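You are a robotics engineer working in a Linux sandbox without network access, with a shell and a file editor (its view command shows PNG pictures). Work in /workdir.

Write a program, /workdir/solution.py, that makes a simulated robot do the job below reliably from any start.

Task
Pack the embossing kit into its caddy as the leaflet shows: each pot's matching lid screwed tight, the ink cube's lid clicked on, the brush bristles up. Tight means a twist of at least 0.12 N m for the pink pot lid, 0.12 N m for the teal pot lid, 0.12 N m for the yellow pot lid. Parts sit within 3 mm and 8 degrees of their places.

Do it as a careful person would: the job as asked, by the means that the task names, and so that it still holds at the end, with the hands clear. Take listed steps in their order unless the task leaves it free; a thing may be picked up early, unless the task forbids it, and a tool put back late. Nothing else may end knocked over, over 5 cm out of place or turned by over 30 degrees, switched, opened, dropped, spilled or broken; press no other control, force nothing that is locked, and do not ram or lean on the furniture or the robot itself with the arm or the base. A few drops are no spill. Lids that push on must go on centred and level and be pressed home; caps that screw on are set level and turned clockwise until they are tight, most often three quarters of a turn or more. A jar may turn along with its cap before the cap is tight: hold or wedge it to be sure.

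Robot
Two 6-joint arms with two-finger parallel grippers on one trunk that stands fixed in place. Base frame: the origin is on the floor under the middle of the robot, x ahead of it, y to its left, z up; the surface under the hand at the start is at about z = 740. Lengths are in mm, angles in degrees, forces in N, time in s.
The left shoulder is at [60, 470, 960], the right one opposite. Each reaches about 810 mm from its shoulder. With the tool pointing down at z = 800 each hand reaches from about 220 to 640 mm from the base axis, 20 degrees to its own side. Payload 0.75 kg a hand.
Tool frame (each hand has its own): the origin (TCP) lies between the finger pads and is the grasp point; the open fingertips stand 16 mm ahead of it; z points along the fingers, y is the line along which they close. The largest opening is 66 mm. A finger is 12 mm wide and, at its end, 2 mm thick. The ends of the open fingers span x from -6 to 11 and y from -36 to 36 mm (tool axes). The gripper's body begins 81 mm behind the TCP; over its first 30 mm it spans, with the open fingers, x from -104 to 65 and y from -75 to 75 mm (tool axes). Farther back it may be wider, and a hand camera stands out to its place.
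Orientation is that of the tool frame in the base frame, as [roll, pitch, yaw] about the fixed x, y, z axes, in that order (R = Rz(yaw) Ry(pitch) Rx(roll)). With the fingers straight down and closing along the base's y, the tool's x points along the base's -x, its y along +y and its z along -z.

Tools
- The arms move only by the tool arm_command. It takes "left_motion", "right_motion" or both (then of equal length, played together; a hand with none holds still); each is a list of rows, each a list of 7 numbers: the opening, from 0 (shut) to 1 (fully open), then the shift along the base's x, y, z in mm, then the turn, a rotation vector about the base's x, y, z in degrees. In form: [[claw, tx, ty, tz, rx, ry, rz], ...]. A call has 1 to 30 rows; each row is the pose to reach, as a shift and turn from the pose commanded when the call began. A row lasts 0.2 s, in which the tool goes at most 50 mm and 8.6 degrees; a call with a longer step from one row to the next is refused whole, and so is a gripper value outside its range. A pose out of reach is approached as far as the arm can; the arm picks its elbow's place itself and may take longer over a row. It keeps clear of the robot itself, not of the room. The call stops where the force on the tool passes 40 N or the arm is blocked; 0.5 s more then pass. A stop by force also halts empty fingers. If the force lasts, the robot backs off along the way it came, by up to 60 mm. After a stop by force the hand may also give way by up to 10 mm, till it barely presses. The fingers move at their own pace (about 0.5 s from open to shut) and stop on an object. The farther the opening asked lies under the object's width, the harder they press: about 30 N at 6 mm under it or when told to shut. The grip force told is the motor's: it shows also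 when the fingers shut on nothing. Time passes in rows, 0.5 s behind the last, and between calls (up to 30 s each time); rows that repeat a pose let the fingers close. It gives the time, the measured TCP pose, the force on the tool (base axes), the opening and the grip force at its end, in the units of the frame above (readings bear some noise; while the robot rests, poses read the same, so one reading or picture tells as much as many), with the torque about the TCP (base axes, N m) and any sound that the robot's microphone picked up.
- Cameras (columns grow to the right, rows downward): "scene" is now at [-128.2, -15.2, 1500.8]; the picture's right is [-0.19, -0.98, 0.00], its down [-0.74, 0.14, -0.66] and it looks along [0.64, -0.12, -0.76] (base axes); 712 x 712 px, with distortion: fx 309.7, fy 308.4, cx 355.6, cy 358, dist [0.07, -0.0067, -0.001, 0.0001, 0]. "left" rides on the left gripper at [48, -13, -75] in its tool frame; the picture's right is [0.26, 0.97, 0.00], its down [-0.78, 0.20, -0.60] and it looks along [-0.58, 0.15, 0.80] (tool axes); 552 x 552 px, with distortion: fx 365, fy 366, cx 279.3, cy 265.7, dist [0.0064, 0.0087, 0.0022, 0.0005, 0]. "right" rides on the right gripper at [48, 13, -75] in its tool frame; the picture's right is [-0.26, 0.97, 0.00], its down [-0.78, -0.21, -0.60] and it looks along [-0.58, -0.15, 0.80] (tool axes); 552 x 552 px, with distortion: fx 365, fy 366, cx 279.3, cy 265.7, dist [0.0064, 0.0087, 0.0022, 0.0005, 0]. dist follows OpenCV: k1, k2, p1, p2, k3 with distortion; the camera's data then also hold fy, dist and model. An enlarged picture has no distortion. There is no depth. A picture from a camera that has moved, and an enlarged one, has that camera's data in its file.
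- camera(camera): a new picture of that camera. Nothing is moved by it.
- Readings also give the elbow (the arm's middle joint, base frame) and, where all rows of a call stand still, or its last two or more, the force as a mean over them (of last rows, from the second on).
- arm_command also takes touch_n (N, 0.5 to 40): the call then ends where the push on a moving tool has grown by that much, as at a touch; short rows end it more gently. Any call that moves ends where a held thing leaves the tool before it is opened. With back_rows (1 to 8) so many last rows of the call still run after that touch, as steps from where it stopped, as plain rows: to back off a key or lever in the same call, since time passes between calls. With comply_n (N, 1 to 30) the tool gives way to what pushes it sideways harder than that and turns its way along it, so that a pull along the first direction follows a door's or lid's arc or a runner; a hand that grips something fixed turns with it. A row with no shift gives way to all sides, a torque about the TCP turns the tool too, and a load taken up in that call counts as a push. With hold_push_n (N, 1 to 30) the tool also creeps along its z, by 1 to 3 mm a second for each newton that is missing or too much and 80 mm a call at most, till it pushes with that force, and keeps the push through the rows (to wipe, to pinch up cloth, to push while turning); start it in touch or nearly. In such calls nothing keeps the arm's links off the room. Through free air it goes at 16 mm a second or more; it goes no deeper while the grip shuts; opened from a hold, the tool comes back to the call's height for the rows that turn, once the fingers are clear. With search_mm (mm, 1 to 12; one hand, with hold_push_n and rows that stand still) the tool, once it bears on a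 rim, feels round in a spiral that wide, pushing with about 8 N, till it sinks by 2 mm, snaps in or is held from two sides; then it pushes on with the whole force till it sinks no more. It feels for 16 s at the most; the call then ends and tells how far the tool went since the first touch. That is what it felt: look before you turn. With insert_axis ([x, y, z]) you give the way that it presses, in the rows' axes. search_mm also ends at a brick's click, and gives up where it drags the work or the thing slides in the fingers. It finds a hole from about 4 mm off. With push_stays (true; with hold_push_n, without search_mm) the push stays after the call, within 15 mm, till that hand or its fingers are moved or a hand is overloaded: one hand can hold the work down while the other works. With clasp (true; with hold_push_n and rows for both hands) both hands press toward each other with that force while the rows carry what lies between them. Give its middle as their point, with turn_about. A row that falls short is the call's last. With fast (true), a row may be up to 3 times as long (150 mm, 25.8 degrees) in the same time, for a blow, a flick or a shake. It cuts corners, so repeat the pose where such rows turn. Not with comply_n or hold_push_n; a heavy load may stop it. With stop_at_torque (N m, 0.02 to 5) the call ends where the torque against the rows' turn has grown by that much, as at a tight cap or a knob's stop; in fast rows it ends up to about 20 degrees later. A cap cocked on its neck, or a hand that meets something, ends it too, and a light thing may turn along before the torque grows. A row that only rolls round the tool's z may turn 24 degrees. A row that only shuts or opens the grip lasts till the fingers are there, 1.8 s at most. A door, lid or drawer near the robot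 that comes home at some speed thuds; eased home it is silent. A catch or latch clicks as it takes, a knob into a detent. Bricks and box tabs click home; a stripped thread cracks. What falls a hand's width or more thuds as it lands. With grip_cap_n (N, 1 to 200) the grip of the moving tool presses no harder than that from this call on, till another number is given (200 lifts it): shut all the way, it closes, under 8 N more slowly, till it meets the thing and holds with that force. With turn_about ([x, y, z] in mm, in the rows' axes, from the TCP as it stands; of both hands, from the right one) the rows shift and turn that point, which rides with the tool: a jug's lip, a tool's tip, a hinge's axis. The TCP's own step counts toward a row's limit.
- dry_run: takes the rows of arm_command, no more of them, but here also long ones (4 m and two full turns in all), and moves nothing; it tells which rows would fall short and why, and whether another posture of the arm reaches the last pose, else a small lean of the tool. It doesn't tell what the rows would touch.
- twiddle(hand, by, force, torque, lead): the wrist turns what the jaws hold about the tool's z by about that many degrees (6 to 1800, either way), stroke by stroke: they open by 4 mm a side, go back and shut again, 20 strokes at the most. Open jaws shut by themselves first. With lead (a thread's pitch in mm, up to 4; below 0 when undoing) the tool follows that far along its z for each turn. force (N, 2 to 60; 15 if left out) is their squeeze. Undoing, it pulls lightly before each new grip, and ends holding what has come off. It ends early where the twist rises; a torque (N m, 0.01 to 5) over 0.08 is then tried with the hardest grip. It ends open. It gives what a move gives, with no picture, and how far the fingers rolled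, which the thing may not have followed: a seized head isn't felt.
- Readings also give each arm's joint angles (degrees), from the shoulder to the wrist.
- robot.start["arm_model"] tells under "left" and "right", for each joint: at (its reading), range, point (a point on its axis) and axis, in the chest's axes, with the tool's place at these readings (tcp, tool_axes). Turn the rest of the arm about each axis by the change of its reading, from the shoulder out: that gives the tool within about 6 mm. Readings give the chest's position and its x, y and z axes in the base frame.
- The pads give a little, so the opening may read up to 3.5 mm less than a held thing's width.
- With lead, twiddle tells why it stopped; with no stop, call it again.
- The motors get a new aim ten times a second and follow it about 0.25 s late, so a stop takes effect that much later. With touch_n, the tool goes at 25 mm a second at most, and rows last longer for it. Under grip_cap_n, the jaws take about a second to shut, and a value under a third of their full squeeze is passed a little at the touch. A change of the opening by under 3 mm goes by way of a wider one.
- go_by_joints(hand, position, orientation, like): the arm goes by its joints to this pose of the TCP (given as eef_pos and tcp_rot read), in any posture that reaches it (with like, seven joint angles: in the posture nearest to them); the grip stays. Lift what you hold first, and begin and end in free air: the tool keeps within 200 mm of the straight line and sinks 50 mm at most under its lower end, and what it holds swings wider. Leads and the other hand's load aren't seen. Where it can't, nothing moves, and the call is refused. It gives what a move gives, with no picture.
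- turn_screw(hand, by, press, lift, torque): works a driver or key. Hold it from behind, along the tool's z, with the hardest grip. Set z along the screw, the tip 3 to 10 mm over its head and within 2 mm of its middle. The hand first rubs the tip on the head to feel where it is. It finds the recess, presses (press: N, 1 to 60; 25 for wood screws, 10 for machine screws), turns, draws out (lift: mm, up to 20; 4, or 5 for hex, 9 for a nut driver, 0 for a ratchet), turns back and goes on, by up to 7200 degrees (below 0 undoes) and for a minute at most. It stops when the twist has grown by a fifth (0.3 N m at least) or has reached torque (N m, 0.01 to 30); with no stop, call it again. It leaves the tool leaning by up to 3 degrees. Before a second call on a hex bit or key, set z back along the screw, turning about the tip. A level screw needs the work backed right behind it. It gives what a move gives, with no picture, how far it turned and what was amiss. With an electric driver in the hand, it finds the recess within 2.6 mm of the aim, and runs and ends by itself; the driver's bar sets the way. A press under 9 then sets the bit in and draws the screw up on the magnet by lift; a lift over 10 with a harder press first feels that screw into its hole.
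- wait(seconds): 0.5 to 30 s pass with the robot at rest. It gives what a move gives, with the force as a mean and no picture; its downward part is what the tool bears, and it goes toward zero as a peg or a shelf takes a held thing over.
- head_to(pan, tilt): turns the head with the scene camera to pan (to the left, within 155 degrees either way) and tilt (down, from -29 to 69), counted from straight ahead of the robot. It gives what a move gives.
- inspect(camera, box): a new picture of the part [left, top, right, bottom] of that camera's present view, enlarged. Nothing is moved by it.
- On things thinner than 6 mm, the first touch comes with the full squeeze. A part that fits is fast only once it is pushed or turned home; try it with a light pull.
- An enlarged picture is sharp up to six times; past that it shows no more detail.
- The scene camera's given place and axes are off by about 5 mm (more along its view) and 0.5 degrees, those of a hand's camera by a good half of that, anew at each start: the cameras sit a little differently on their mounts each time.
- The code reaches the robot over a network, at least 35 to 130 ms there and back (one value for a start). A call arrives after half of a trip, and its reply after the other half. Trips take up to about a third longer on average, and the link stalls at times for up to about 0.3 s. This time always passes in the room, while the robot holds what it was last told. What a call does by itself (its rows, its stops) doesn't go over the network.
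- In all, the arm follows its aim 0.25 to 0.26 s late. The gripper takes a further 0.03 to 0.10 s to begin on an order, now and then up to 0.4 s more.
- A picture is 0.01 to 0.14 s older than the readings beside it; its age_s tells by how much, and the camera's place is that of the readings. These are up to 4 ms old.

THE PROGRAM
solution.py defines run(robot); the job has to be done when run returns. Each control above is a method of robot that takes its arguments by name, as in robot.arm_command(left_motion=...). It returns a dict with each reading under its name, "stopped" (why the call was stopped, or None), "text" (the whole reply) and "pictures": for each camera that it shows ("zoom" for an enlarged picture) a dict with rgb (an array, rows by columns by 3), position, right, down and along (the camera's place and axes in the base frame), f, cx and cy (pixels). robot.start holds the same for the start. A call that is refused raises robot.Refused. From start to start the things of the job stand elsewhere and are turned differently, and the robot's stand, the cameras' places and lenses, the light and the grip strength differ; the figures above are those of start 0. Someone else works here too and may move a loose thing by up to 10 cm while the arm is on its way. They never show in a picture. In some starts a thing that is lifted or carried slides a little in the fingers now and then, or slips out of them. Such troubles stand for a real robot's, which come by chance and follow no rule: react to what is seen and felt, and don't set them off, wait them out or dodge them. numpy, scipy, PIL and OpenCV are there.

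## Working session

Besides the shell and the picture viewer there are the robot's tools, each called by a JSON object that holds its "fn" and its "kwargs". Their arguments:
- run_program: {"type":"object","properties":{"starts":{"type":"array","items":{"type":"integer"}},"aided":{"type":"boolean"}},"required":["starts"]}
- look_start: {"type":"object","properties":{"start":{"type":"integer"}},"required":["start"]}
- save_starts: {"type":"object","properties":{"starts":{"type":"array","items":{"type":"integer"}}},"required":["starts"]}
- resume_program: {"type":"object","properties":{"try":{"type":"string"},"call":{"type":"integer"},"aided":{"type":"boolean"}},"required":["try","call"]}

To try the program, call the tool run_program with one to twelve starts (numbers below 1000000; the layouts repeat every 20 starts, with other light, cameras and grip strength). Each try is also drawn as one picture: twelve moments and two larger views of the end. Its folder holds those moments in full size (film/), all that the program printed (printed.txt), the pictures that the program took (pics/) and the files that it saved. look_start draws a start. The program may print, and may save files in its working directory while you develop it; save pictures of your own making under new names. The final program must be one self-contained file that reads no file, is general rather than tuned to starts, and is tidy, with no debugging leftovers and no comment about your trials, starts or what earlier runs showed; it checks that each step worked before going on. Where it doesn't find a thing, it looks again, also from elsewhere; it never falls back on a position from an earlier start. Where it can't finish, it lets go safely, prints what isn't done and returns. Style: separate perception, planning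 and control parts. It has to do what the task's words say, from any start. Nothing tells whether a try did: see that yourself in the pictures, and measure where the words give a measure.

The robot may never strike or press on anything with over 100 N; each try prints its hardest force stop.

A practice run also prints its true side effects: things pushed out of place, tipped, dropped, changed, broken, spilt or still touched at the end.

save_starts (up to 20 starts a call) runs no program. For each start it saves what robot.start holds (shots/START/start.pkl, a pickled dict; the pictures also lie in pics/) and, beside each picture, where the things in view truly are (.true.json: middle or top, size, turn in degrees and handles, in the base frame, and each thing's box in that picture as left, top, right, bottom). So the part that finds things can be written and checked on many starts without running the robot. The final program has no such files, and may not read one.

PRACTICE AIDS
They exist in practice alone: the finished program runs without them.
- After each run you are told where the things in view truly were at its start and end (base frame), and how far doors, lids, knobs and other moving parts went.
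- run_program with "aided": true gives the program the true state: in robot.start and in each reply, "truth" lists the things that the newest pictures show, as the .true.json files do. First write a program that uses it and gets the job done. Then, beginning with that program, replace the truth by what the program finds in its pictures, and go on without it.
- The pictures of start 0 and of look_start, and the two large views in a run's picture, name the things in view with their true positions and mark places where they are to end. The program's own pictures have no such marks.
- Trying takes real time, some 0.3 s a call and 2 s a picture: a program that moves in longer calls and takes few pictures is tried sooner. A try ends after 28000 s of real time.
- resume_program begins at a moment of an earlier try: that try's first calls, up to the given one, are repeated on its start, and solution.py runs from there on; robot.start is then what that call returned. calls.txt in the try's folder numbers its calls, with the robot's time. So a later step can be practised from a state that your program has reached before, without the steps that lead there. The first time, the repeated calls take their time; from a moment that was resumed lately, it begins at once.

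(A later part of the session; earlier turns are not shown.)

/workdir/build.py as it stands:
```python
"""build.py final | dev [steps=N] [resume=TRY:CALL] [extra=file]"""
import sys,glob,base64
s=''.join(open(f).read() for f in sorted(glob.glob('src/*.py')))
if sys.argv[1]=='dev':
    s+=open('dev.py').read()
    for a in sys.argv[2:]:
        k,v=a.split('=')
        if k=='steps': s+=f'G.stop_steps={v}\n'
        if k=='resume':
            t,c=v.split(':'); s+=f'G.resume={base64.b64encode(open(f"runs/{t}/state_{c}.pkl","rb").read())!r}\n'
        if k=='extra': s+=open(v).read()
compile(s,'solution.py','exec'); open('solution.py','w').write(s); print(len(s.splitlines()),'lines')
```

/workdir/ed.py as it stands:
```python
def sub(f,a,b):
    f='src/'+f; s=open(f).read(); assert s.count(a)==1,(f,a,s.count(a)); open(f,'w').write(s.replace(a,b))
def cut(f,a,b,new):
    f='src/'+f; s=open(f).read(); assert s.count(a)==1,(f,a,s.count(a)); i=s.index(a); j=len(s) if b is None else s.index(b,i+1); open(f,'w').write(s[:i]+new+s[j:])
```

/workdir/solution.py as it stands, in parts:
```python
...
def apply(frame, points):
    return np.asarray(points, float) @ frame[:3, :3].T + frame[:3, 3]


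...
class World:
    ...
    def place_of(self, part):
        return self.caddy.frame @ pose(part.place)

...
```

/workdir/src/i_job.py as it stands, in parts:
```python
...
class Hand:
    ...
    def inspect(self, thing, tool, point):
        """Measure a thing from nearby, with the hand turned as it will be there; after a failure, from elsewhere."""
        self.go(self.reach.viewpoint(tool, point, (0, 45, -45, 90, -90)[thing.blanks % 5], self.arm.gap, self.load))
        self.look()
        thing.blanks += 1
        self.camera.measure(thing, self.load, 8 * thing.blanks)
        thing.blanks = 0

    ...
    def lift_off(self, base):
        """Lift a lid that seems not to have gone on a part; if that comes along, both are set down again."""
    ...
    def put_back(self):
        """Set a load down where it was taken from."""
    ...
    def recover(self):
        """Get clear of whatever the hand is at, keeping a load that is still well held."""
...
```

```bash
cd /workdir && cat src/h_arm.py; cat x/miss.py
```

```text
# ---------------------------------------------------------------- control: one arm

# Of the joints in N m per radian. Those beyond the shoulder count as stiffer, since its friction spares them load.
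STIFFNESS = np.array([43, 265, 300, 120, 100, 20])
WRIST, SHOULDER_AND_WRIST, WHOLE_ARM = [3, 4, 5], [1, 3, 4, 5], [0, 1, 2, 3, 4, 5]


class Arm:
    """Moves one arm along joint paths, allowing for the lag of its soft joints."""

    def __init__(self, robot, side):
        self.robot, self.side, self.reply = robot, side, robot.start
        self.model = ArmModel(robot.start, side)
        self.opening = OPENING
        self.command, self.anchored = self.joints, False
        self.settled = np.zeros(6, bool)        # the joints whose command leaves them at rest
        self.clicked = False

    def reading(self, name):
        return np.array(self.reply[f"{self.side}_{name}"])

    @property
    def joints(self):
        return self.model.chain.solve(pose_read(self.reply, self.side))

    @property
    def tool(self):
        return self.model.tool(self.joints)

    @property
    def gap(self):
        return float(self.reading("finger_gap"))

    def lag(self, q, way):
        """By how much the command leads each joint while that moves the given way, or rests."""
        reach = np.linalg.norm((self.model.chain.links(q)[1][3] - self.model.chain.shoulder)[:2])
        up = np.array([0.1, -0.45, -0.1, 0.08, 0.05, 0.1])
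        down = np.array([-0.1, -0.0044 * reach, -0.65, -0.08, -0.05, -0.1])
        return (up + down + np.sign(way) * (up - down)) / 2

    def yielding(self, q, point):
        """By how much the command leads each joint per newton with which a point of the tool presses down."""
        return np.degrees(-np.degrees(self.model.chain.slopes(q, point)[2]) / 1000 / STIFFNESS)

    def anchor(self):
        """Make the commanded pose known again, by commanding the present one outright."""
        self.command = self.joints + self.lag(self.joints, 0)
        goal = self.model.chain.forward(self.command)
        with contextlib.suppress(self.robot.Refused):
            self.reply = self.robot.go_by_joints(
                hand=self.side, position=goal[:3, 3].tolist(), like=self.reading("joint angles").tolist(),
                orientation=Rotation.from_matrix(goal[:3, :3]).as_euler("xyz", degrees=True).tolist())

    def send(self, steps, **options):
        rows = [[min(self.opening / OPENING, 1.0), *map(float, step)] for step in steps]
        self.reply = self.robot.arm_command(**{f"{self.side}_motion": rows}, **options)
        self.clicked |= bool(re.search("heard.*(snap|click)", self.reply["text"]))
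        if self.reply["stopped"] or "out of reach" in self.reply["text"]:
            raise Setback(self.reply["stopped"] or f"the {self.side} arm fell short")

    def play(self, commands, rest=1, **options):
        """Command these joint angles one after the other."""
        if not self.anchored:
            self.anchor()
        aims = [self.model.chain.forward(self.command)]
        for command in commands:
            step = step_between(aims[-1], self.model.chain.forward(command))
            count = int(max(np.linalg.norm(step[:3]) / 48, np.linalg.norm(step[3:]) / 8.3)) + 1
            aims += [nudged(aims[-1], step * (i + 1) / count) for i in range(count)]
        aims += aims[-1:] * rest
        self.anchored = self.settled[:] = False
        for first in range(0, len(aims) - 1, 30):
            self.send([step_between(aims[first], aim) for aim in aims[first + 1:first + 31]], **options)
        self.command, self.anchored = [self.command, *commands][-1], True

    def follow(self, path, rest=1):
        """Move along joint angles."""
        start = last = self.joints
        resting = np.abs(path - start).max(0) < 0.01
        kept = (self.settled | ~resting) & self.anchored
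        lag, commands = np.where(kept, self.command - start, self.lag(start, 0)), []
        for q in path:
            way = q - last
            moving, wanted = np.abs(way) > 0.05, self.lag(q, way)
            lag = np.where(moving & ((np.abs(q - start) > 1.5) | ((wanted - lag) * way > 0)), wanted, lag)
            last = np.where(moving, q, last)
            commands.append(q + lag)
        self.play(commands, rest)
        self.settled = resting

    def travel(self, path):
        """Move along joint angles at an even pace, easing in and out, and come to rest."""
        tools = [self.model.tool(q) for q in path]
        steps = np.array([step_between(a, b) for a, b in zip(tools, tools[1:])])
        rows = np.maximum(np.linalg.norm(steps[:, :3], axis=1) / 22, np.linalg.norm(steps[:, 3:], axis=1) / 5)
        rows = np.r_[0, np.cumsum(rows + 1e-6)]
        marks = rows[-1] * np.sin(np.linspace(0, np.pi / 2, int(rows[-1]) + 5)[1:]) ** 2
        self.follow(np.array([np.interp(marks, rows, angles) for angles in path.T]).T, rest=2)
        if np.abs(self.joints - path[-1]).max() > 15 or np.linalg.norm(step_between(self.tool, tools[-1])) > 25:
            self.anchored = False
            raise Setback(f"the {self.side} arm has not arrived")

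    def glide(self, point, shift, pace, joints=SHOULDER_AND_WRIST, facing=None):
        """Shift a point of the tool a short way, leaving the joints that stick most at rest."""
        start = self.joints
        goal = self.model.joints_for_shift(start, point, shift, joints, facing)
        self.follow(np.linspace(start, goal, int(np.linalg.norm(shift) / pace) + 2)[1:])

    def miss(self, goal, point):
        """How far a point of the tool is beside the line through its goal, and how far above that goal."""
        miss = apply(self.tool, point) - apply(goal, point)
        height = miss @ way_up(goal)
        return miss - height * way_up(goal), height

    def home_in(self, goal, point, tolerance):
        """Bring a point of the tool onto the line through its goal, with the wrist alone."""
        way, swing = way_up(goal), goal[:3, 2]
        for tolerance in np.geomspace(tolerance, 2, 8):
            aside = self.miss(goal, point)[0]
            if np.linalg.norm(aside) < tolerance:
                return
            self.glide(point, way * (aside @ swing) / (way @ swing) - aside, 10, WRIST, goal)
        raise Setback(f"the {self.side} hand does not get to its place")

    def lower(self, goal, point, height=0.0):
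        """Let a point of the tool gently down to some height above its goal; tells at which height it ends."""
        softness = -self.model.chain.slopes(self.joints, point)[2] @ self.yielding(self.joints, point)
        (aside, now), stalls = self.miss(goal, point), 0
        while now > height + 0.7 and stalls < 2:
            step, before = min(np.clip(3.5 * softness, 2.5, 5), now - height), now
            self.glide(point, -aside - step * way_up(goal), 4, facing=goal)
            aside, now = self.miss(goal, point)
            stalls = stalls + 1 if before - now < 0.2 * step + 0.2 else 0
        return now

    def grip(self, opening):
        self.opening = opening
        self.play([], rest=4)

    def press(self, point, force, path=None, **options):
        """Press down with a point of the tool by leading the soft joints, where they are or along a path."""
        path = [self.joints] if path is None else path
        commands = [q + self.lag(q, path[-1] - path[0] + 4) + force * self.yielding(q, point) for q in path]
        rows = int(np.abs(commands[0] - self.command).max() / 0.8)
        self.play([*np.linspace(self.command, commands[0], 2 + rows)[1:-1], *commands], rest=2, **options)

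    def twist(self, point, force, path, **options):
        """Press along a path and ease off again; tells whether a torque has stopped the turn."""
        self.press(point, force, path[:1])
        try:
            self.press(point, force, path, **options)
        except Setback as stop:
            if "torque" not in str(stop):
                raise
        stopped = not self.anchored
        self.press(point, 0, [min(path, key=lambda q: np.linalg.norm(q - self.joints))])
        return stopped

    def relax(self):
        """Stop pressing, and stay."""
        self.follow([self.joints])

    def rub(self, goal, point, radius):
        """Lead a point of the tool round its goal while pressing lightly, so that a load finds its way in."""
        start, aside = self.joints, self.miss(goal, point)[0]
        shifts = [np.r_[radius * bearing, 0] - aside for bearing in (np.zeros(2), *COMPASS, np.zeros(2))]
        self.press(point, 3, [self.model.joints_for_shift(start, point, shift, WRIST, goal) for shift in shifts])

    def sink_in(self, goal, point, height):
        """Lower a load, rubbing it in if it meets a rim; tells whether it has clicked or come below some height."""
        self.clicked = False
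        if self.lower(goal, point) < height or self.clicked:
            return True
        self.rub(goal, point, 2)
        return self.lower(goal, point) < height or self.clicked

_ins=Hand.insert; _done=set(); trace(Hand,'lift_off')
def _insert(self,goal):
    p=self.load.part; w=self.world
    if p in w.lids and w.sits(p.under) and np.linalg.norm((goal-w.place_of(p))[:3,3])<30:
        if p not in _done:
            _done.add(p); off=COMPASS[(G.rec.n*5)%16]*5.5; log('XX off',off); return _ins(self,nudged(goal,off))
        log('XX false miss',_ins(self,goal)); return False
    return _ins(self,goal)
Hand.insert=_insert
def _fasten(self,lid):
    lid.fastened=True
    if lid is self.world.lids[2]: G.stop_steps=0
Job.fasten=_fasten
```

```bash
cd /workdir && cat lg.sh; for s in 140 126; do echo == $s; grep -n -E "XX|lift_off|Setback|put_back|measure" runs/064_start$s/log.txt | cut -c1-220 | head -70; done
```

```text
#!/bin/bash
# lg.sh try from to [extra exclude pattern]
awk -v a=$2 -v b=$3 '/^\[/{n=substr($0,2,4)+0} n>=a&&n<=b' runs/$1/log.txt | grep -v -E "= go |^ {20}|= survey|${4:-XXXX}" | sed -E 's/^\[ *([0-9]+) +[0-9.]+\] */\1 /; s/\(0\.[0-9]s\)//; s/array//g; s/  +/ /g; s/\[ /[/g' | cut -c1-${W:-200}
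== 140
71:[  59  181.2]       !! measure the pink pot is not where it was
89:[  67  204.9]       = measure pink pot sup 0.90 like 0.78 shown 1.00 doubt 0.00 at [284.   36.4 773.1] lean 0.0 ERR [ 1.2 -2.1  0.1] tilt 0 (0.2s)
100:[  77  220.9]       = measure caddy sup 0.95 like 0.43 shown 0.40 doubt 0.00 at [ 465.2 -135.9  760.2] lean 0.1 yaw 98.9 TRUE (array([ 472., -134.,  760.]), 99.0, 0) (0.2s)
126:[ 101  261.9]       = measure teal pot sup 0.75 like 0.24 shown 1.00 doubt 0.00 at [ 296.5 -216.5  773. ] lean 0.1 ERR [-0.1 -1.   0. ] tilt 0 (0.2s)
137:[ 116  280.9]       = measure caddy sup 0.93 like 0.59 shown 0.53 doubt 0.00 at [ 465.8 -134.6  760.1] lean 0.0 yaw 99.2 TRUE (array([ 472., -133.,  760.]), 100.0, 0) (0.2s)
163:[ 141  328.7]       = measure yellow pot sup 0.83 like 0.49 shown 1.00 doubt 0.01 at [443.9 268.1 760.5] lean 90.0 ERR [0.1 3.  0.5] tilt 90 (0.2s)
174:[ 153  349.5]       = measure caddy sup 0.94 like 0.86 shown 0.32 doubt 0.00 at [ 465.  -134.6  760.2] lean 0.0 yaw 99.2 TRUE (array([ 472., -133.,  760.]), 100.0, 0) (0.2s)
200:[ 176  388.3]       = measure pink lid sup 0.96 like 1.00 shown 1.00 doubt 0.00 at [ 352.  -332.7  755.1] lean 0.0 ERR [-0.7 -1.8  0.2] tilt 0 (0.1s)
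211:[ 192  408.4]       = measure pink pot sup 0.74 like 0.65 shown 0.78 doubt 0.00 at [ 445.9 -209.   779.9] lean 0.0 ERR [ 0.6 -0.7 -0. ] tilt 0 (0.2s)
215:[ 194  411.5]     XX off [-3.89 -3.89]
239:[ 221  450.5]       = measure pink lid sup 0.86 like 1.00 shown 1.00 doubt 0.00 at [ 443.8 -210.4  803.4] lean 0.3 ERR [ 0.8 -1.3 -1.6] tilt 20 (0.2s)
250:[ 234  466.5]       = measure pink pot sup 0.92 like 0.23 shown 1.00 doubt 0.00 at [ 444.2 -208.   779.9] lean 0.0 ERR [-15.1  25.4 -98.1] tilt 3 (0.1s)
258:[ 247  481.3]     XX false miss True
259:[ 247  481.3]     lift_off right pink pot
262:[ 251  486.7]         = measure pink pot sup 0.89 like 0.30 shown 1.00 doubt 0.00 at [ 442.8 -208.6  779.8] lean 0.0 ERR [-15.2  25.4 -99.1] tilt 2 (0.1s)
271:[ 258  493.2]       = measure pink pot sup 0.92 like 0.32 shown 1.00 doubt 0.00 at [ 442.5 -208.7  779.7] lean 0.0 ERR [-13.9  27.2 -99.2] tilt 2 (0.1s)
279:[ 271  508.2]     XX false miss True
280:[ 271  508.2]     lift_off right pink pot
283:[ 275  513.5]         = measure pink pot sup 0.91 like 0.21 shown 1.00 doubt 0.00 at [ 439.8 -209.4  779.6] lean 0.0 ERR [-17.8  28.7 -98.2] tilt 3 (0.1s)
292:[ 282  519.9]       = measure pink pot sup 0.89 like 0.30 shown 1.00 doubt 0.00 at [ 438.7 -210.8  779.6] lean 0.0 ERR [ -13.3   25.  -100.3] tilt 2 (0.1s)
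300:[ 292  531.9]     XX false miss True
301:[ 292  531.9]     lift_off right pink pot
304:[ 296  537.1]         = measure pink pot sup 0.85 like 0.26 shown 1.00 doubt 0.00 at [ 436.7 -210.4  779.5] lean 0.0 ERR [-14.7  22.2 -98.3] tilt 1 (0.1s)
342:[ 335  592.6]   put_back right
379:[ 358  628.8]       = measure teal lid sup 0.94 like 1.00 shown 1.00 doubt 0.00 at [ 480.7 -440.   754.9] lean 0.0 ERR [-2.2 -3.2  0. ] tilt 0 (0.2s)
390:[ 374  650.1]       = measure teal pot sup 0.78 like 0.41 shown 0.78 doubt 0.00 at [ 430.6 -144.3  780.2] lean 0.0 ERR [-1.2  0.9  0.3] tilt 0 (0.1s)
394:[ 376  653.0]     XX off [-5.5  0. ]
400:[ 384  666.5]     lift_off right teal pot
403:[ 388  671.7]         = measure teal pot sup 0.74 like 0.29 shown 0.77 doubt 0.00 at [ 430.5 -144.2  780.2] lean 0.0 ERR [-0.2  0.7  0.3] tilt 0 (0.1s)
412:[ 395  683.4]       = measure teal pot sup 0.78 like 0.49 shown 0.74 doubt 0.00 at [ 430.5 -144.2  780.2] lean 0.0 ERR [-0.2  0.7  0.2] tilt 0 (0.1s)
420:[ 407  697.8]     XX false miss True
421:[ 407  697.8]     lift_off right teal pot
424:[ 411  703.0]         = measure teal pot sup 0.55 like 0.26 shown 0.87 doubt 0.00 at [ 425.8 -145.7  780.1] lean 0.0 ERR [-12.   17.5 -91.8] tilt 0 (0.1s)
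426:[ 411  703.0] put_back left
427:[ 411  703.0] put_back right
== 126
71:[  62  188.8]       = measure pink pot sup 0.86 like 0.36 shown 1.00 doubt 0.00 at [491.6 229.9 773.1] lean 0.1 ERR [-1.5 -0.6  0.3] tilt 0 (0.1s)
105:[  93  238.2]       = measure pink pot sup 0.88 like 0.88 shown 1.00 doubt 0.00 at [377.4  80.4 773.1] lean 0.0 ERR [-1.   0.1  0.2] tilt 0 (0.2s)
116:[ 103  253.0]       = measure caddy sup 0.94 like 0.80 shown 0.38 doubt 0.00 at [525.4 -93.3 760.1] lean 0.1 yaw 106.0 TRUE (array([532., -91., 760.]), 106.0, 0) (0.2s)
142:[ 127  292.4]       = measure teal pot sup 0.76 like 0.36 shown 1.00 doubt 0.00 at [388.1 -43.5 773. ] lean 0.0 ERR [ 0.5 -0.5  0. ] tilt 0 (0.3s)
153:[ 138  307.9]       = measure caddy sup 0.92 like 0.61 shown 0.50 doubt 0.00 at [527.  -92.8 759.4] lean 0.1 yaw 106.3 TRUE (array([533., -90., 760.]), 106.0, 0) (0.3s)
179:[ 161  346.4]       = measure yellow pot sup 0.82 like 0.69 shown 1.00 doubt 0.00 at [616.4 183.8 773.1] lean 0.1 ERR [-0.3 -1.3  0.2] tilt 0 (0.2s)
190:[ 171  361.6]       = measure caddy sup 0.93 like 0.85 shown 0.35 doubt 0.00 at [528.5 -92.3 759.7] lean 0.1 yaw 106.2 TRUE (array([534., -89., 760.]), 106.0, 0) (0.2s)
218:[ 194  403.7]       = measure pink lid sup 0.97 like 1.00 shown 1.00 doubt 0.00 at [ 517.9 -357.6  755. ] lean 0.0 ERR [-1.7 -0.5  0.1] tilt 0 (0.1s)
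229:[ 204  417.7]       = measure pink pot sup 0.77 like 0.60 shown 0.79 doubt 0.00 at [ 517.2 -164.9  780.1] lean 0.0 ERR [ 0.  -1.2  0.2] tilt 0 (0.1s)
233:[ 206  420.6]     XX off [-3.89  3.89]
239:[ 215  435.0]     lift_off right pink pot
242:[ 219  440.2]         = measure pink pot sup 0.78 like 0.67 shown 0.79 doubt 0.00 at [ 518.4 -164.   780.1] lean 0.0 ERR [-0.7 -0.   0.2] tilt 0 (0.1s)
251:[ 226  449.9]       = measure pink pot sup 0.79 like 0.63 shown 0.77 doubt 0.00 at [ 518.4 -164.   780.2] lean 0.0 ERR [-0.7 -0.   0.2] tilt 0 (0.2s)
259:[ 237  463.0]     XX false miss True
260:[ 237  463.0]     lift_off right pink pot
263:[ 241  468.2]         = measure pink pot sup 0.48 like 0.17 shown 0.81 doubt 0.00 at [ 512.4 -164.1  780.1] lean 0.0 ERR [ -6.7  16.1 -97.8] tilt 0 (0.1s)
272:[ 248  477.9]       = measure pink pot sup 0.48 like 0.15 shown 0.81 doubt 0.00 at [ 512.4 -165.1  780.1] lean 0.0 ERR [ -1.6  15.8 -97.9] tilt 1 (0.1s)
281:[ 261  497.1]     XX false miss False
282:[ 261  497.1]     lift_off right pink pot
285:[ 265  502.3]         !! measure the pink pot is not where it was
286:[ 265  502.3]       put_back right
310:[ 280  543.9]       !! measure the pink pot is not where it was
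331:[ 290  585.2]       !! measure the pink pot is not where it was
349:[ 297  614.9]       !! measure the pink pot is not where it was
370:[ 308  672.1]       = measure teal pot sup 0.91 like 0.14 shown 0.77 doubt 0.00 at [499.6 -97.4 780.1] lean 0.1 ERR [-0.  -0.   0.2] tilt 0 (0.1s)
399:[ 334  753.8]       !! measure the pink pot is not where it was
417:[ 341  785.0]       !! measure the pink pot is not where it was
438:[ 350  824.3]       !! measure the pink pot is not where it was
439:[ 350  824.3] put_back left
440:[ 350  824.3] put_back right
```

```bash
cd /workdir && cat src/f_hand.py; diff src_bak_061/i_job.py src/i_job.py
```

```text
class HandCamera:
    """Measures the things near a hand, and by the caddy and the fingers where that hand truly is."""

    def __init__(self, robot, world, model):
        self.robot, self.world, self.model = robot, world, model
        self.gains, self.sightings = [], []
        self.view = self.joints = self.gap = None

    @property
    def tool(self):
        return self.model.tool(self.joints)

    def look(self, gap):
        side = self.model.side
        picture = self.robot.camera(camera=side)["pictures"][side]
        self.joints, self.gap = self.model.chain.solve(pose_of_camera(picture) @ inverse(self.model.mount)), gap
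        self.view = View(picture, self.model.camera(self.joints), np.median(self.gains or [np.ones(3)], 0))

    def clear_view(self, *clouds):
        """The last view without the fingers and without other clouds of points in the tool frame."""
        fingers = [finger_corners(self.gap, side, 70) for side in (1, -1)]
        return self.view.without([apply(self.tool, points) for points in (*fingers, *clouds)], 3)

    def measure(self, thing, load, limit):
        """Bring the pose of a thing in the last view up to date, unless it has moved beyond some limit."""
        world, view = self.world, self.clear_view(*([load.cage] if load else []))
        seated = thing in world.parts and world.sits(thing)
        if seated or thing is world.caddy:
            start, others = levelled(thing.frame), world.besides(thing, world.board)
            grazing = unit(view.eye - start[:3, 3])[2] < 0.55
            freedom = spread_of([5, 5, (4 if thing.under or grazing else 0.2) if seated else 1], [0.2, 0.2, 2])
            fit = max((fit_thing(view, thing, start, others, leeway, freedom, width=width)
                       for leeway, width in ((8, 4), (8, 10), (25, 10))), key=lambda fit: fit.support)
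        else:
            fit = best_fit(world, view, thing, [thing.frame], 25, best_fit(world, view, thing, [thing.frame], 10))
        seen = fit.support > (0.45 if fit.likeness > 0 else 0.65)
        if not seen or np.linalg.norm(step_between(thing.frame, fit.frame)[:3]) > limit:
            raise Setback(f"the {thing.name} is not where it was")
        if seated:
            world.move(world.caddy, nudged(world.caddy.frame, step_between(world.place_of(thing), fit.frame)[:2]))
        world.move(thing, fit.frame)

    def grasp_on(self, load):
        """The tool's pose in the frame of the part that it holds, as the last view shows it."""
        view, expected = self.clear_view().placed(inverse(self.tool) @ self.view.frame), inverse(load.grasp)
        pivoted = [about(PADS, Y * angle) @ expected for angle in range(-32, 33, 4)]
        sagged = [nudged(expected, -self.tool[2, :3] * depth) for depth in (8, 18)]
        fits = [fit_thing(view, load.part, expected, [], 1, BETWEEN_FINGERS, width=2),
                fit_thing(view, load.part, expected, [], 8, BETWEEN_FINGERS, pivoted, width=4),
                *(fit_thing(view, load.part, start, [], 8, BETWEEN_FINGERS) for start in pivoted[2::3] + sagged)]
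        fit = max(fits, key=lambda fit: fit.support - np.sqrt(np.linalg.norm(step_between(expected, fit.frame))) / 20)
        if fit.support < 0.4:
            raise Setback(f"the {load.part.name} is not to be made out in the hand")
        return inverse(fuse(fit.frame, fit.spread, squared_up(fit.frame, load.part), BETWEEN_FINGERS))

    def fit_fingers(self):
        edges = finger_edges(self.gap, apply(inverse(self.tool), self.view.eye))
        guesses = [nudged(self.tool, depth * self.view.frame[:3, 2]) for depth in (0, -4, 4)]
        return max((fit_edges(self.view, lambda _: edges, best_shifted(self.view, [guess], edges, 42), self.tool,
                              spread_of(5, 0.05), 6) for guess in guesses), key=lambda fit: fit.support)

    def calibrate(self):
        """Improve the arm's model by the fingers and the caddy in the last view; tells whether both were seen."""
        view, caddy, fingers = self.view, self.world.caddy, self.fit_fingers()
        if fingers.support < 0.6:
            return False
        self.learn(fingers.frame, fingers.spread + spread_of(0.2, 20), self.model.tool)
        rolls = [nudged(caddy.frame, np.r_[0, 0, 0, roll * view.frame[:3, 2]]) for roll in (-10, -5, 5, 10)]
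        seen = fit_thing(self.clear_view(), caddy, caddy.frame, self.world.besides(caddy, self.world.board), 50,
                         spread_of(40, 10), rolls)
        if seen.support < 0.7:
            return False
        self.learn(seen.frame, seen.spread, lambda _: caddy.frame)
        self.gains.append(balance_on_board(self.clear_view(), self.world))
        return True

    def learn(self, seen, spread, pose_at):
        """Take in one more sighting of a frame whose pose at given joint angles is known."""
        weights = np.linalg.inv(np.linalg.cholesky(spread))
        self.sightings.append((self.joints, inverse(self.view.frame) @ seen, weights, pose_at))
        self.refit()
        self.view = self.view.placed(self.model.camera(self.joints))

    def refit(self):
        """Fit the model's errors to all sightings."""
        model = self.model

        def misfit(errors):
            model.errors = errors * model.ERROR_SIZES
            return np.r_[errors, self.misses().ravel()]

        misfit(least_squares(misfit, model.errors / model.ERROR_SIZES, loss="soft_l1", f_scale=3, max_nfev=40).x)

    def drop_outliers(self):
        """Forget the sightings that disagree with the rest; tells their number."""
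        agree = [np.abs(miss).max() < 6 for miss in self.misses()]
        self.sightings = [*itertools.compress(self.sightings, agree)]
        self.refit()
        return agree.count(False)

    def misses(self):
        """How far each sighting is from what the model makes of it, in standard deviations."""
        return np.array([weights @ step_between(self.model.camera(q) @ seen, pose_at(q))
                         for q, seen, weights, pose_at in self.sightings])


PADS = np.array([3.4, 0, 10])
BETWEEN_FINGERS = spread_of([6, 0.5, 6], [1, 12, 1])


def squared_up(frame, part):
    """The pose in the tool frame that a part takes when the fingers close on it."""
    across = max([*frame[:3, :2].T, *-frame[:3, :2].T], key=lambda axis: axis[1])
    if part.round:
        across = unit(Y - frame[1, 2] * frame[:3, 2])
    return nudged(frame, np.r_[-frame[1, 3] * Y, np.degrees(np.cross(across, Y))])
148c148
<         foot, depth = apply(inverse(self.load.grasp), part.foot), min(part.entry - 3, 5)
---
>         foot = apply(inverse(self.load.grasp), part.foot)
151,155c151,152
<         arm.clicked = False
<         if arm.lower(goal, foot) > depth and not arm.clicked:
<             arm.rub(goal, foot, 2)
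<             if arm.lower(goal, foot) > depth and not arm.clicked:
<                 return False
---
>         if not arm.sink_in(goal, foot, part.entry - 2.5 if part.under else 5):
>             return False
165,166c162,164
<         if rest is None:
<             self.inspect(part.under or world.caddy, goal, apply(world.place_of(part), part.foot + Z * part.entry))
---
>         base = part.under or world.caddy if rest is None else None
>         if base:
>             self.inspect(base, goal, apply(world.place_of(part), part.foot + Z * part.entry))
171a170,171
>             if base in world.parts:
>                 self.lift_off(base)
175a176,185
>     def lift_off(self, base):
>         """Lift a lid that seems not to have gone on a part; if that comes along, both are set down again."""
>         there = self.arm.tool
>         self.recover()
>         try:
>             self.inspect(base, there, apply(base.frame, -base.foot))
>         except Setback:
>             self.origin = there
>             self.put_back()
> 
185c195
<             self.arm.lower(self.origin, PADS)
---
>             self.arm.sink_in(self.origin, PADS, 5)
```

```bash
cd /workdir && cat > /tmp/e.py <<'EOF'
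from ed import sub
sub('i_job.py','''        base = part.under or world.caddy if rest is None else None
        if base:
            self.inspect(base, goal, apply(world.place_of(part), part.foot + Z * part.entry))
''','''        if rest is None:
            self.inspect(part.under or world.caddy, goal, apply(world.place_of(part), part.foot + Z * part.entry))
''')
sub('i_job.py','''            if base in world.parts:
                self.lift_off(base)
''','')
sub('i_job.py','''    def lift_off(self, base):
        """Lift a lid that seems not to have gone on a part; if that comes along, both are set down again."""
        there = self.arm.tool
        self.recover()
        try:
            self.inspect(base, there, apply(base.frame, -base.foot))
        except Setback:
            self.origin = there
            self.put_back()

''','')
EOF
PYTHONPATH=. python /tmp/e.py; python build.py final; python chk.py; awk 'length>120' solution.py | wc -l; wc -l solution.py; diff old/final_062.py solution.py; cat t5.py | head -40; ls runs | grep 061; nproc
```

```text
2071 lines
undefined top angle
unused local edges heights
unused local skin contour
unused local skin inside
unused local distance local
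unused local blocks local
unused local best_shifted edges
unused local besides things
unused local calibrate view
unused local on_lid lid
unused local balls gap
unused local posture frame
unused local lookouts point
unused local lookouts aiming
unused local long_strokes smooth
unused local firm_strokes bearing
unused local all_holds part
unused local usable frame
unused local usable give
unused local taking skew
unused local rests_on yaws
unused local route direct
unused local travel marks
unused local press point
unused local press force
unused local rub radius
unused local rub start
unused local rub aside
arity 14 np.eye(3)
arity 40 np.eye(3)
arity 41 np.eye(4)
arity 1415 world.distance(spots + Z * 10, world.board, part, table=False)
arity 182 np.eye(12)
arity 1973 looks.insert(0, ((self.world.caddy if part.frame is None else part).frame[:3, 3], 220))
arity 95 np.eye(3)
arity 766 np.eye(3)
arity 993 self.robot.camera(camera='scene')
arity 1077 self.robot.camera(camera=side)
arity 998 self.robot.inspect(camera='scene', box=square_around(self.wide, area))
arity 963 np.eye(2)
arity 651 np.eye(3)
unknown attrs ['Refused', 'arm_command', 'go_by_joints', 'head_to', 'start', 'x']
never loaded []
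long []
0
2071 solution.py
189c189
< BEARS_OUT[RED, BROWN] = 0.7
---
> BEARS_OUT[[RED, WOOD], BROWN] = 0.7, 0.3
518c518
<                  (((hue > 350) | (hue < 25)) & (vivid > 0.33) & (bright > 30), BROWN),
---
>                  (((hue > 350) | (hue < np.where(bright < 100, 30, 25))) & (vivid > 0.33) & (bright > 30), BROWN),
564c564
<     def without_black(self):
---
>     def blind_to(self, *colours):
566c566
<         view.colours = np.where(self.colours == BLACK, UNSEEN, self.colours).astype(np.uint8)
---
>         view.colours = np.where(np.isin(self.colours, colours), UNSEEN, self.colours).astype(np.uint8)
817a818,821
>     def riders(self, thing):
>         """The parts that move along with a thing."""
>         return [*filter(self.sits, self.parts)] if thing is self.caddy else []
> 
819,822c823,824
<         """Give a thing a new pose; the caddy takes along what sits in it."""
<         if thing is self.caddy:
<             for part in [*filter(self.sits, self.parts)]:
<                 part.frame = frame @ inverse(thing.frame) @ part.frame
---
>         for part in self.riders(thing):
>             part.frame = frame @ inverse(thing.frame) @ part.frame
824a827,833
>     def around(self, thing, frame):
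>         """What else would stand on the table if a thing were moved to a pose."""
>         riders = [*map(copy.copy, self.riders(thing))]
>         for part in riders:
>             part.frame = frame @ inverse(thing.frame) @ part.frame
>         return self.besides(thing, self.board, *self.riders(thing)) + riders
> 
903,904c912,913
<     if thing in world.parts:
<         spots = spots[world.board.distance(spots) < STRAY]
---
>     if thing in (world.caddy, *world.parts):
>         spots = spots[world.board.distance(spots) < STRAY - cell * (thing is world.caddy)]
906,907c915,917
<     known = [apply(other.frame, other.cage) for other in world.besides(thing, world.board, world.caddy)]
<     return likely_poses(view.without(known), thing, attitudes, spots, cell)
---
>     riders = world.riders(thing)
>     known = [apply(other.frame, other.cage) for other in world.besides(thing, world.board, world.caddy, *riders)]
>     return likely_poses(view.without(known).blind_to(*(part.colour for part in riders)), thing, attitudes, spots, cell)
912c922
<     others, fits = world.besides(thing, world.board), [rival or Fit(None)]
---
>     fits = [rival or Fit(None)]
913a924
>         others = world.around(thing, guess)
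924c935
< def find(world, view, thing):
---
> def find(world, view, thing, least_support=0.0):
931c942
<     return fit.frame if fit.quality > FOUND else None
---
>     return fit.frame if fit.quality > FOUND and fit.support > least_support else None
996c1007
<         world, view = self.world, view.without_black()
---
>         world, view = self.world, view.blind_to(BLACK)
1035c1046
<         frame = find(self.world, view.without_black(), self.world.caddy)
---
>         frame = find(self.world, view.blind_to(BLACK), self.world.caddy, least_support=0.57)
1454c1465
<     caddy, start, riders = world.caddy, world.caddy.frame, [*filter(world.sits, world.parts)]
---
>     caddy, start, riders = world.caddy, world.caddy.frame, world.riders(world.caddy)
1642a1654,1661
>     def sink_in(self, goal, point, height):
>         """Lower a load, rubbing it in if it meets a rim; tells whether it has clicked or come below some height."""
>         self.clicked = False
>         if self.lower(goal, point) < height or self.clicked:
>             return True
>         self.rub(goal, point, 2)
>         return self.lower(goal, point) < height or self.clicked
> 
1789c1808
<         foot, depth = apply(inverse(self.load.grasp), part.foot), min(part.entry - 3, 5)
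---
>         foot = apply(inverse(self.load.grasp), part.foot)
1792,1796c1811,1812
<         arm.clicked = False
<         if arm.lower(goal, foot) > depth and not arm.clicked:
<             arm.rub(goal, foot, 2)
<             if arm.lower(goal, foot) > depth and not arm.clicked:
<                 return False
---
>         if not arm.sink_in(goal, foot, part.entry - 2.5 if part.under else 5):
>             return False
1826c1842
<             self.arm.lower(self.origin, PADS)
---
>             self.arm.sink_in(self.origin, PADS, 5)
"""t5.py [-a] try[:call]... : redo the recorded hand-camera fits with the present code; prints the poor ones (-a: all), draws them -> v/o.png"""
import os; os.environ['OMP_NUM_THREADS']='1'
exec(open('replay.py').read()); cv2.setNumThreads(1)
from multiprocessing import Pool
instrument(); G.LOG=open('/dev/null','w'); G.save=False
def cases(d):
    f=open(f'runs/{d}/fits.pkl','rb')
    while True:
        try: yield pickle.load(f)
        except EOFError: return
C={}
def prepare(d,case):
    kind,n,side,gap,name,st,truth=case
    if d not in C: C.clear(); C[d]=load(d)
    while C[d][n][0]!='camera': n-=1
    rec=Rec(Replay(C[d],n-1,n)); rec.n=n-1; rec.truth=truth; job=G.job=restore(rec,st); h=job.hands[side=='right']; h.camera.look(gap)
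    return job,h,(h.load.part if kind=='grasp_on' else next(t for t in job.world.things if t.name==name))
def one(a):
    d,case=a; kind,n=case[:2]; job,h,th=prepare(d,case); cam=h.camera; t=tru(th); t0=time.time(); msg=''
    try:
        if kind=='measure': before=th.frame; cam.measure(th,h.load,99); frame=th.frame
        else: before=cam.tool@inverse(h.load.grasp); frame=cam.tool@inverse(cam.grasp_on(h.load))
    except Setback as e: frame=before; msg='FAIL'
    e=frame[:3,3]-t[0]; s=1.2; im=canvas(cam.view,s); draw(cam.view,th,frame,im,s=s,r=14); cv2.putText(im,f'{d[:3]} {n}',(5,25),0,.8,(255,255,255),2)
    return d,n,kind,th.name,e,lean(frame)-t[2],f'{d} {n} {kind} {th.name} {msg} lean {lean(frame):.1f}/{t[2]} moved {np.linalg.norm(step_between(before,frame)[:3]):.1f} sup {[round(float(f.support),2) for f in G.fits[-(2 if kind=="measure" else 7):]]} {time.time()-t0:.1f}s',im
if __name__=='__main__':
    todo=[]
    for a in sys.argv[1:]:
        if a!='-a':
            d,_,c=a.partition(':'); todo+=[(d,k) for k in cases(d) if not c or str(k[1]) in c.split(',')]
    with Pool(2) as p: res=p.map(one,todo,8)
    ims=[]; E=[]
    for d,n,kind,name,e,dl,line,im in res:
        e=e-np.median([r[4] for r in res if r[0]==d],0)*(len(res)>9); E.append([*e,dl])
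        if '-a' in sys.argv or 'FAIL' in line or np.linalg.norm(e)>3.3 or abs(dl)>3.6: print(e.round(1),line); ims.append(im)
    print(len(res),'fits; mean abs',np.minimum(np.abs(E),5).mean(0))
    ims=[cv2.resize(i,(480,480),interpolation=cv2.INTER_AREA) for i in ims[:12]]; n=min(len(ims),2 if len(ims)<5 else 3 if len(ims)<10 else 4)
    while n and len(ims)%n: ims.append(ims[0]*0)
    if n: cv2.imwrite('v/o.png',np.vstack([np.hstack(ims[i:i+n]) for i in range(0,len(ims),n)]))
061_start103
061_start112
061_start113
061_start114
061_start117
061_start119
061_start121
061_start123
061_start125
061_start128
061_start130
061_start131
2
```

```bash
cd /workdir && time timeout 170 python t5.py 061_start103 061_start112 061_start117 061_start121 061_start128 061_start131 2>&1 | tail -20; cp solution.py old/final_065.py; rm -rf src_bak_065; cp -r src src_bak_065; grep -n -i -E "truth|debug|todo|start [0-9]|trial|pickle|open\(" solution.py
```

```text
[-3.9 -2.7  2.3] 061_start112 71 grasp_on pink pot  lean 1.1/0 moved 1.6 sup [0.42, 0.9, 0.91, 0.91, 0.37, 0.91, 0.31] 0.5s
[-62.3  63.7  -0.1] 061_start112 95 measure teal pot FAIL lean 0.0/0 moved 0.0 sup [0.07, 0.13] 0.2s
[-0.9 -3.   1.8] 061_start112 111 grasp_on teal pot  lean 0.8/1 moved 0.4 sup [0.84, 0.83, 0.84, 0.83, 0.39, 0.84, 0.3] 0.4s
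[ 2.6  0.1 -2. ] 061_start112 425 grasp_on teal lid  lean 5.3/0 moved 2.2 sup [0.88, 0.85, 0.92, 0.9, 0.67, 0.9, 0.91] 0.3s
[-4.1  2.  -0.3] 061_start112 718 measure ink cube  lean 0.0/0 moved 5.5 sup [0.94, 0.94] 0.3s
[-3.5  0.9 -1.3] 061_start112 728 grasp_on ink cube  lean 0.9/0 moved 2.3 sup [0.84, 0.84, 0.83, 0.83, 0.65, 0.84, 0.68] 0.5s
[ 1.5 -0.6  0.7] 061_start112 818 grasp_on brush  lean 5.7/1 moved 1.8 sup [0.83, 0.76, 0.76, 0.76, 0.49, 0.74, 0.63] 0.4s
[ 1.  -0.2 -0.7] 061_start117 810 grasp_on ink cube lid  lean 6.2/1 moved 0.8 sup [0.76, 0.74, 0.73, 0.74, 0.76, 0.74, 0.75] 0.4s
[-2.7  2.5 -0. ] 061_start121 60 measure pink pot  lean 0.1/0 moved 1.9 sup [0.86, 0.86] 0.2s
[-3.1  2.6  0.7] 061_start121 68 grasp_on pink pot  lean 0.9/0 moved 1.2 sup [0.35, 0.81, 0.81, 0.81, 0.22, 0.81, 0.26] 0.5s
[-4.4  1.5 -0.3] 061_start121 129 measure yellow pot  lean 90.0/90 moved 3.4 sup [0.75, 0.75] 0.2s
[-4.9  1.2 -0.5] 061_start121 139 grasp_on yellow pot  lean 90.0/90 moved 0.4 sup [0.29, 0.67, 0.75, 0.75, 0.22, 0.71, 0.18] 0.5s
[-1.7  3.   0.8] 061_start121 142 grasp_on yellow pot  lean 0.9/1 moved 0.5 sup [0.67, 0.67, 0.67, 0.68, 0.68, 0.68, 0.68] 0.4s
[ 4.1 -2.  -0. ] 061_start121 446 measure yellow lid  lean 0.0/0 moved 3.1 sup [0.97, 0.96] 0.1s
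[ 3.7 -1.7  0.6] 061_start121 454 grasp_on yellow lid  lean 0.5/0 moved 1.6 sup [0.41, 0.92, 0.92, 0.92, 0.91, 0.92, 0.48] 0.3s
[ 3.1 -0.8  0.9] 061_start121 644 grasp_on ink cube lid  lean 0.6/0 moved 0.1 sup [0.93, 0.93, 0.93, 0.93, 0.93, 0.93, 0.93] 0.3s
[-3.  -1.5  0. ] 061_start128 831 grasp_on ink cube lid  lean 0.9/0 moved 0.6 sup [0.84, 0.84, 0.79, 0.78, 0.77, 0.77, 0.77] 0.4s
[-3.4  0.4 -2.7] 061_start128 866 grasp_on brush  lean 1.4/1 moved 1.2 sup [0.8, 0.8, 0.81, 0.81, 0.82, 0.81, 0.65] 0.3s
[ 0.8 -0.9  1.2] 061_start131 988 grasp_on brush  lean 7.5/1 moved 2.6 sup [0.88, 0.83, 0.68, 0.66, 0.42, 0.68, 0.69] 0.3s
496 fits; mean abs [0.74 0.59 0.56 0.3 ]
real	1m50.492s
user	3m26.291s
sys	0m2.747s
```

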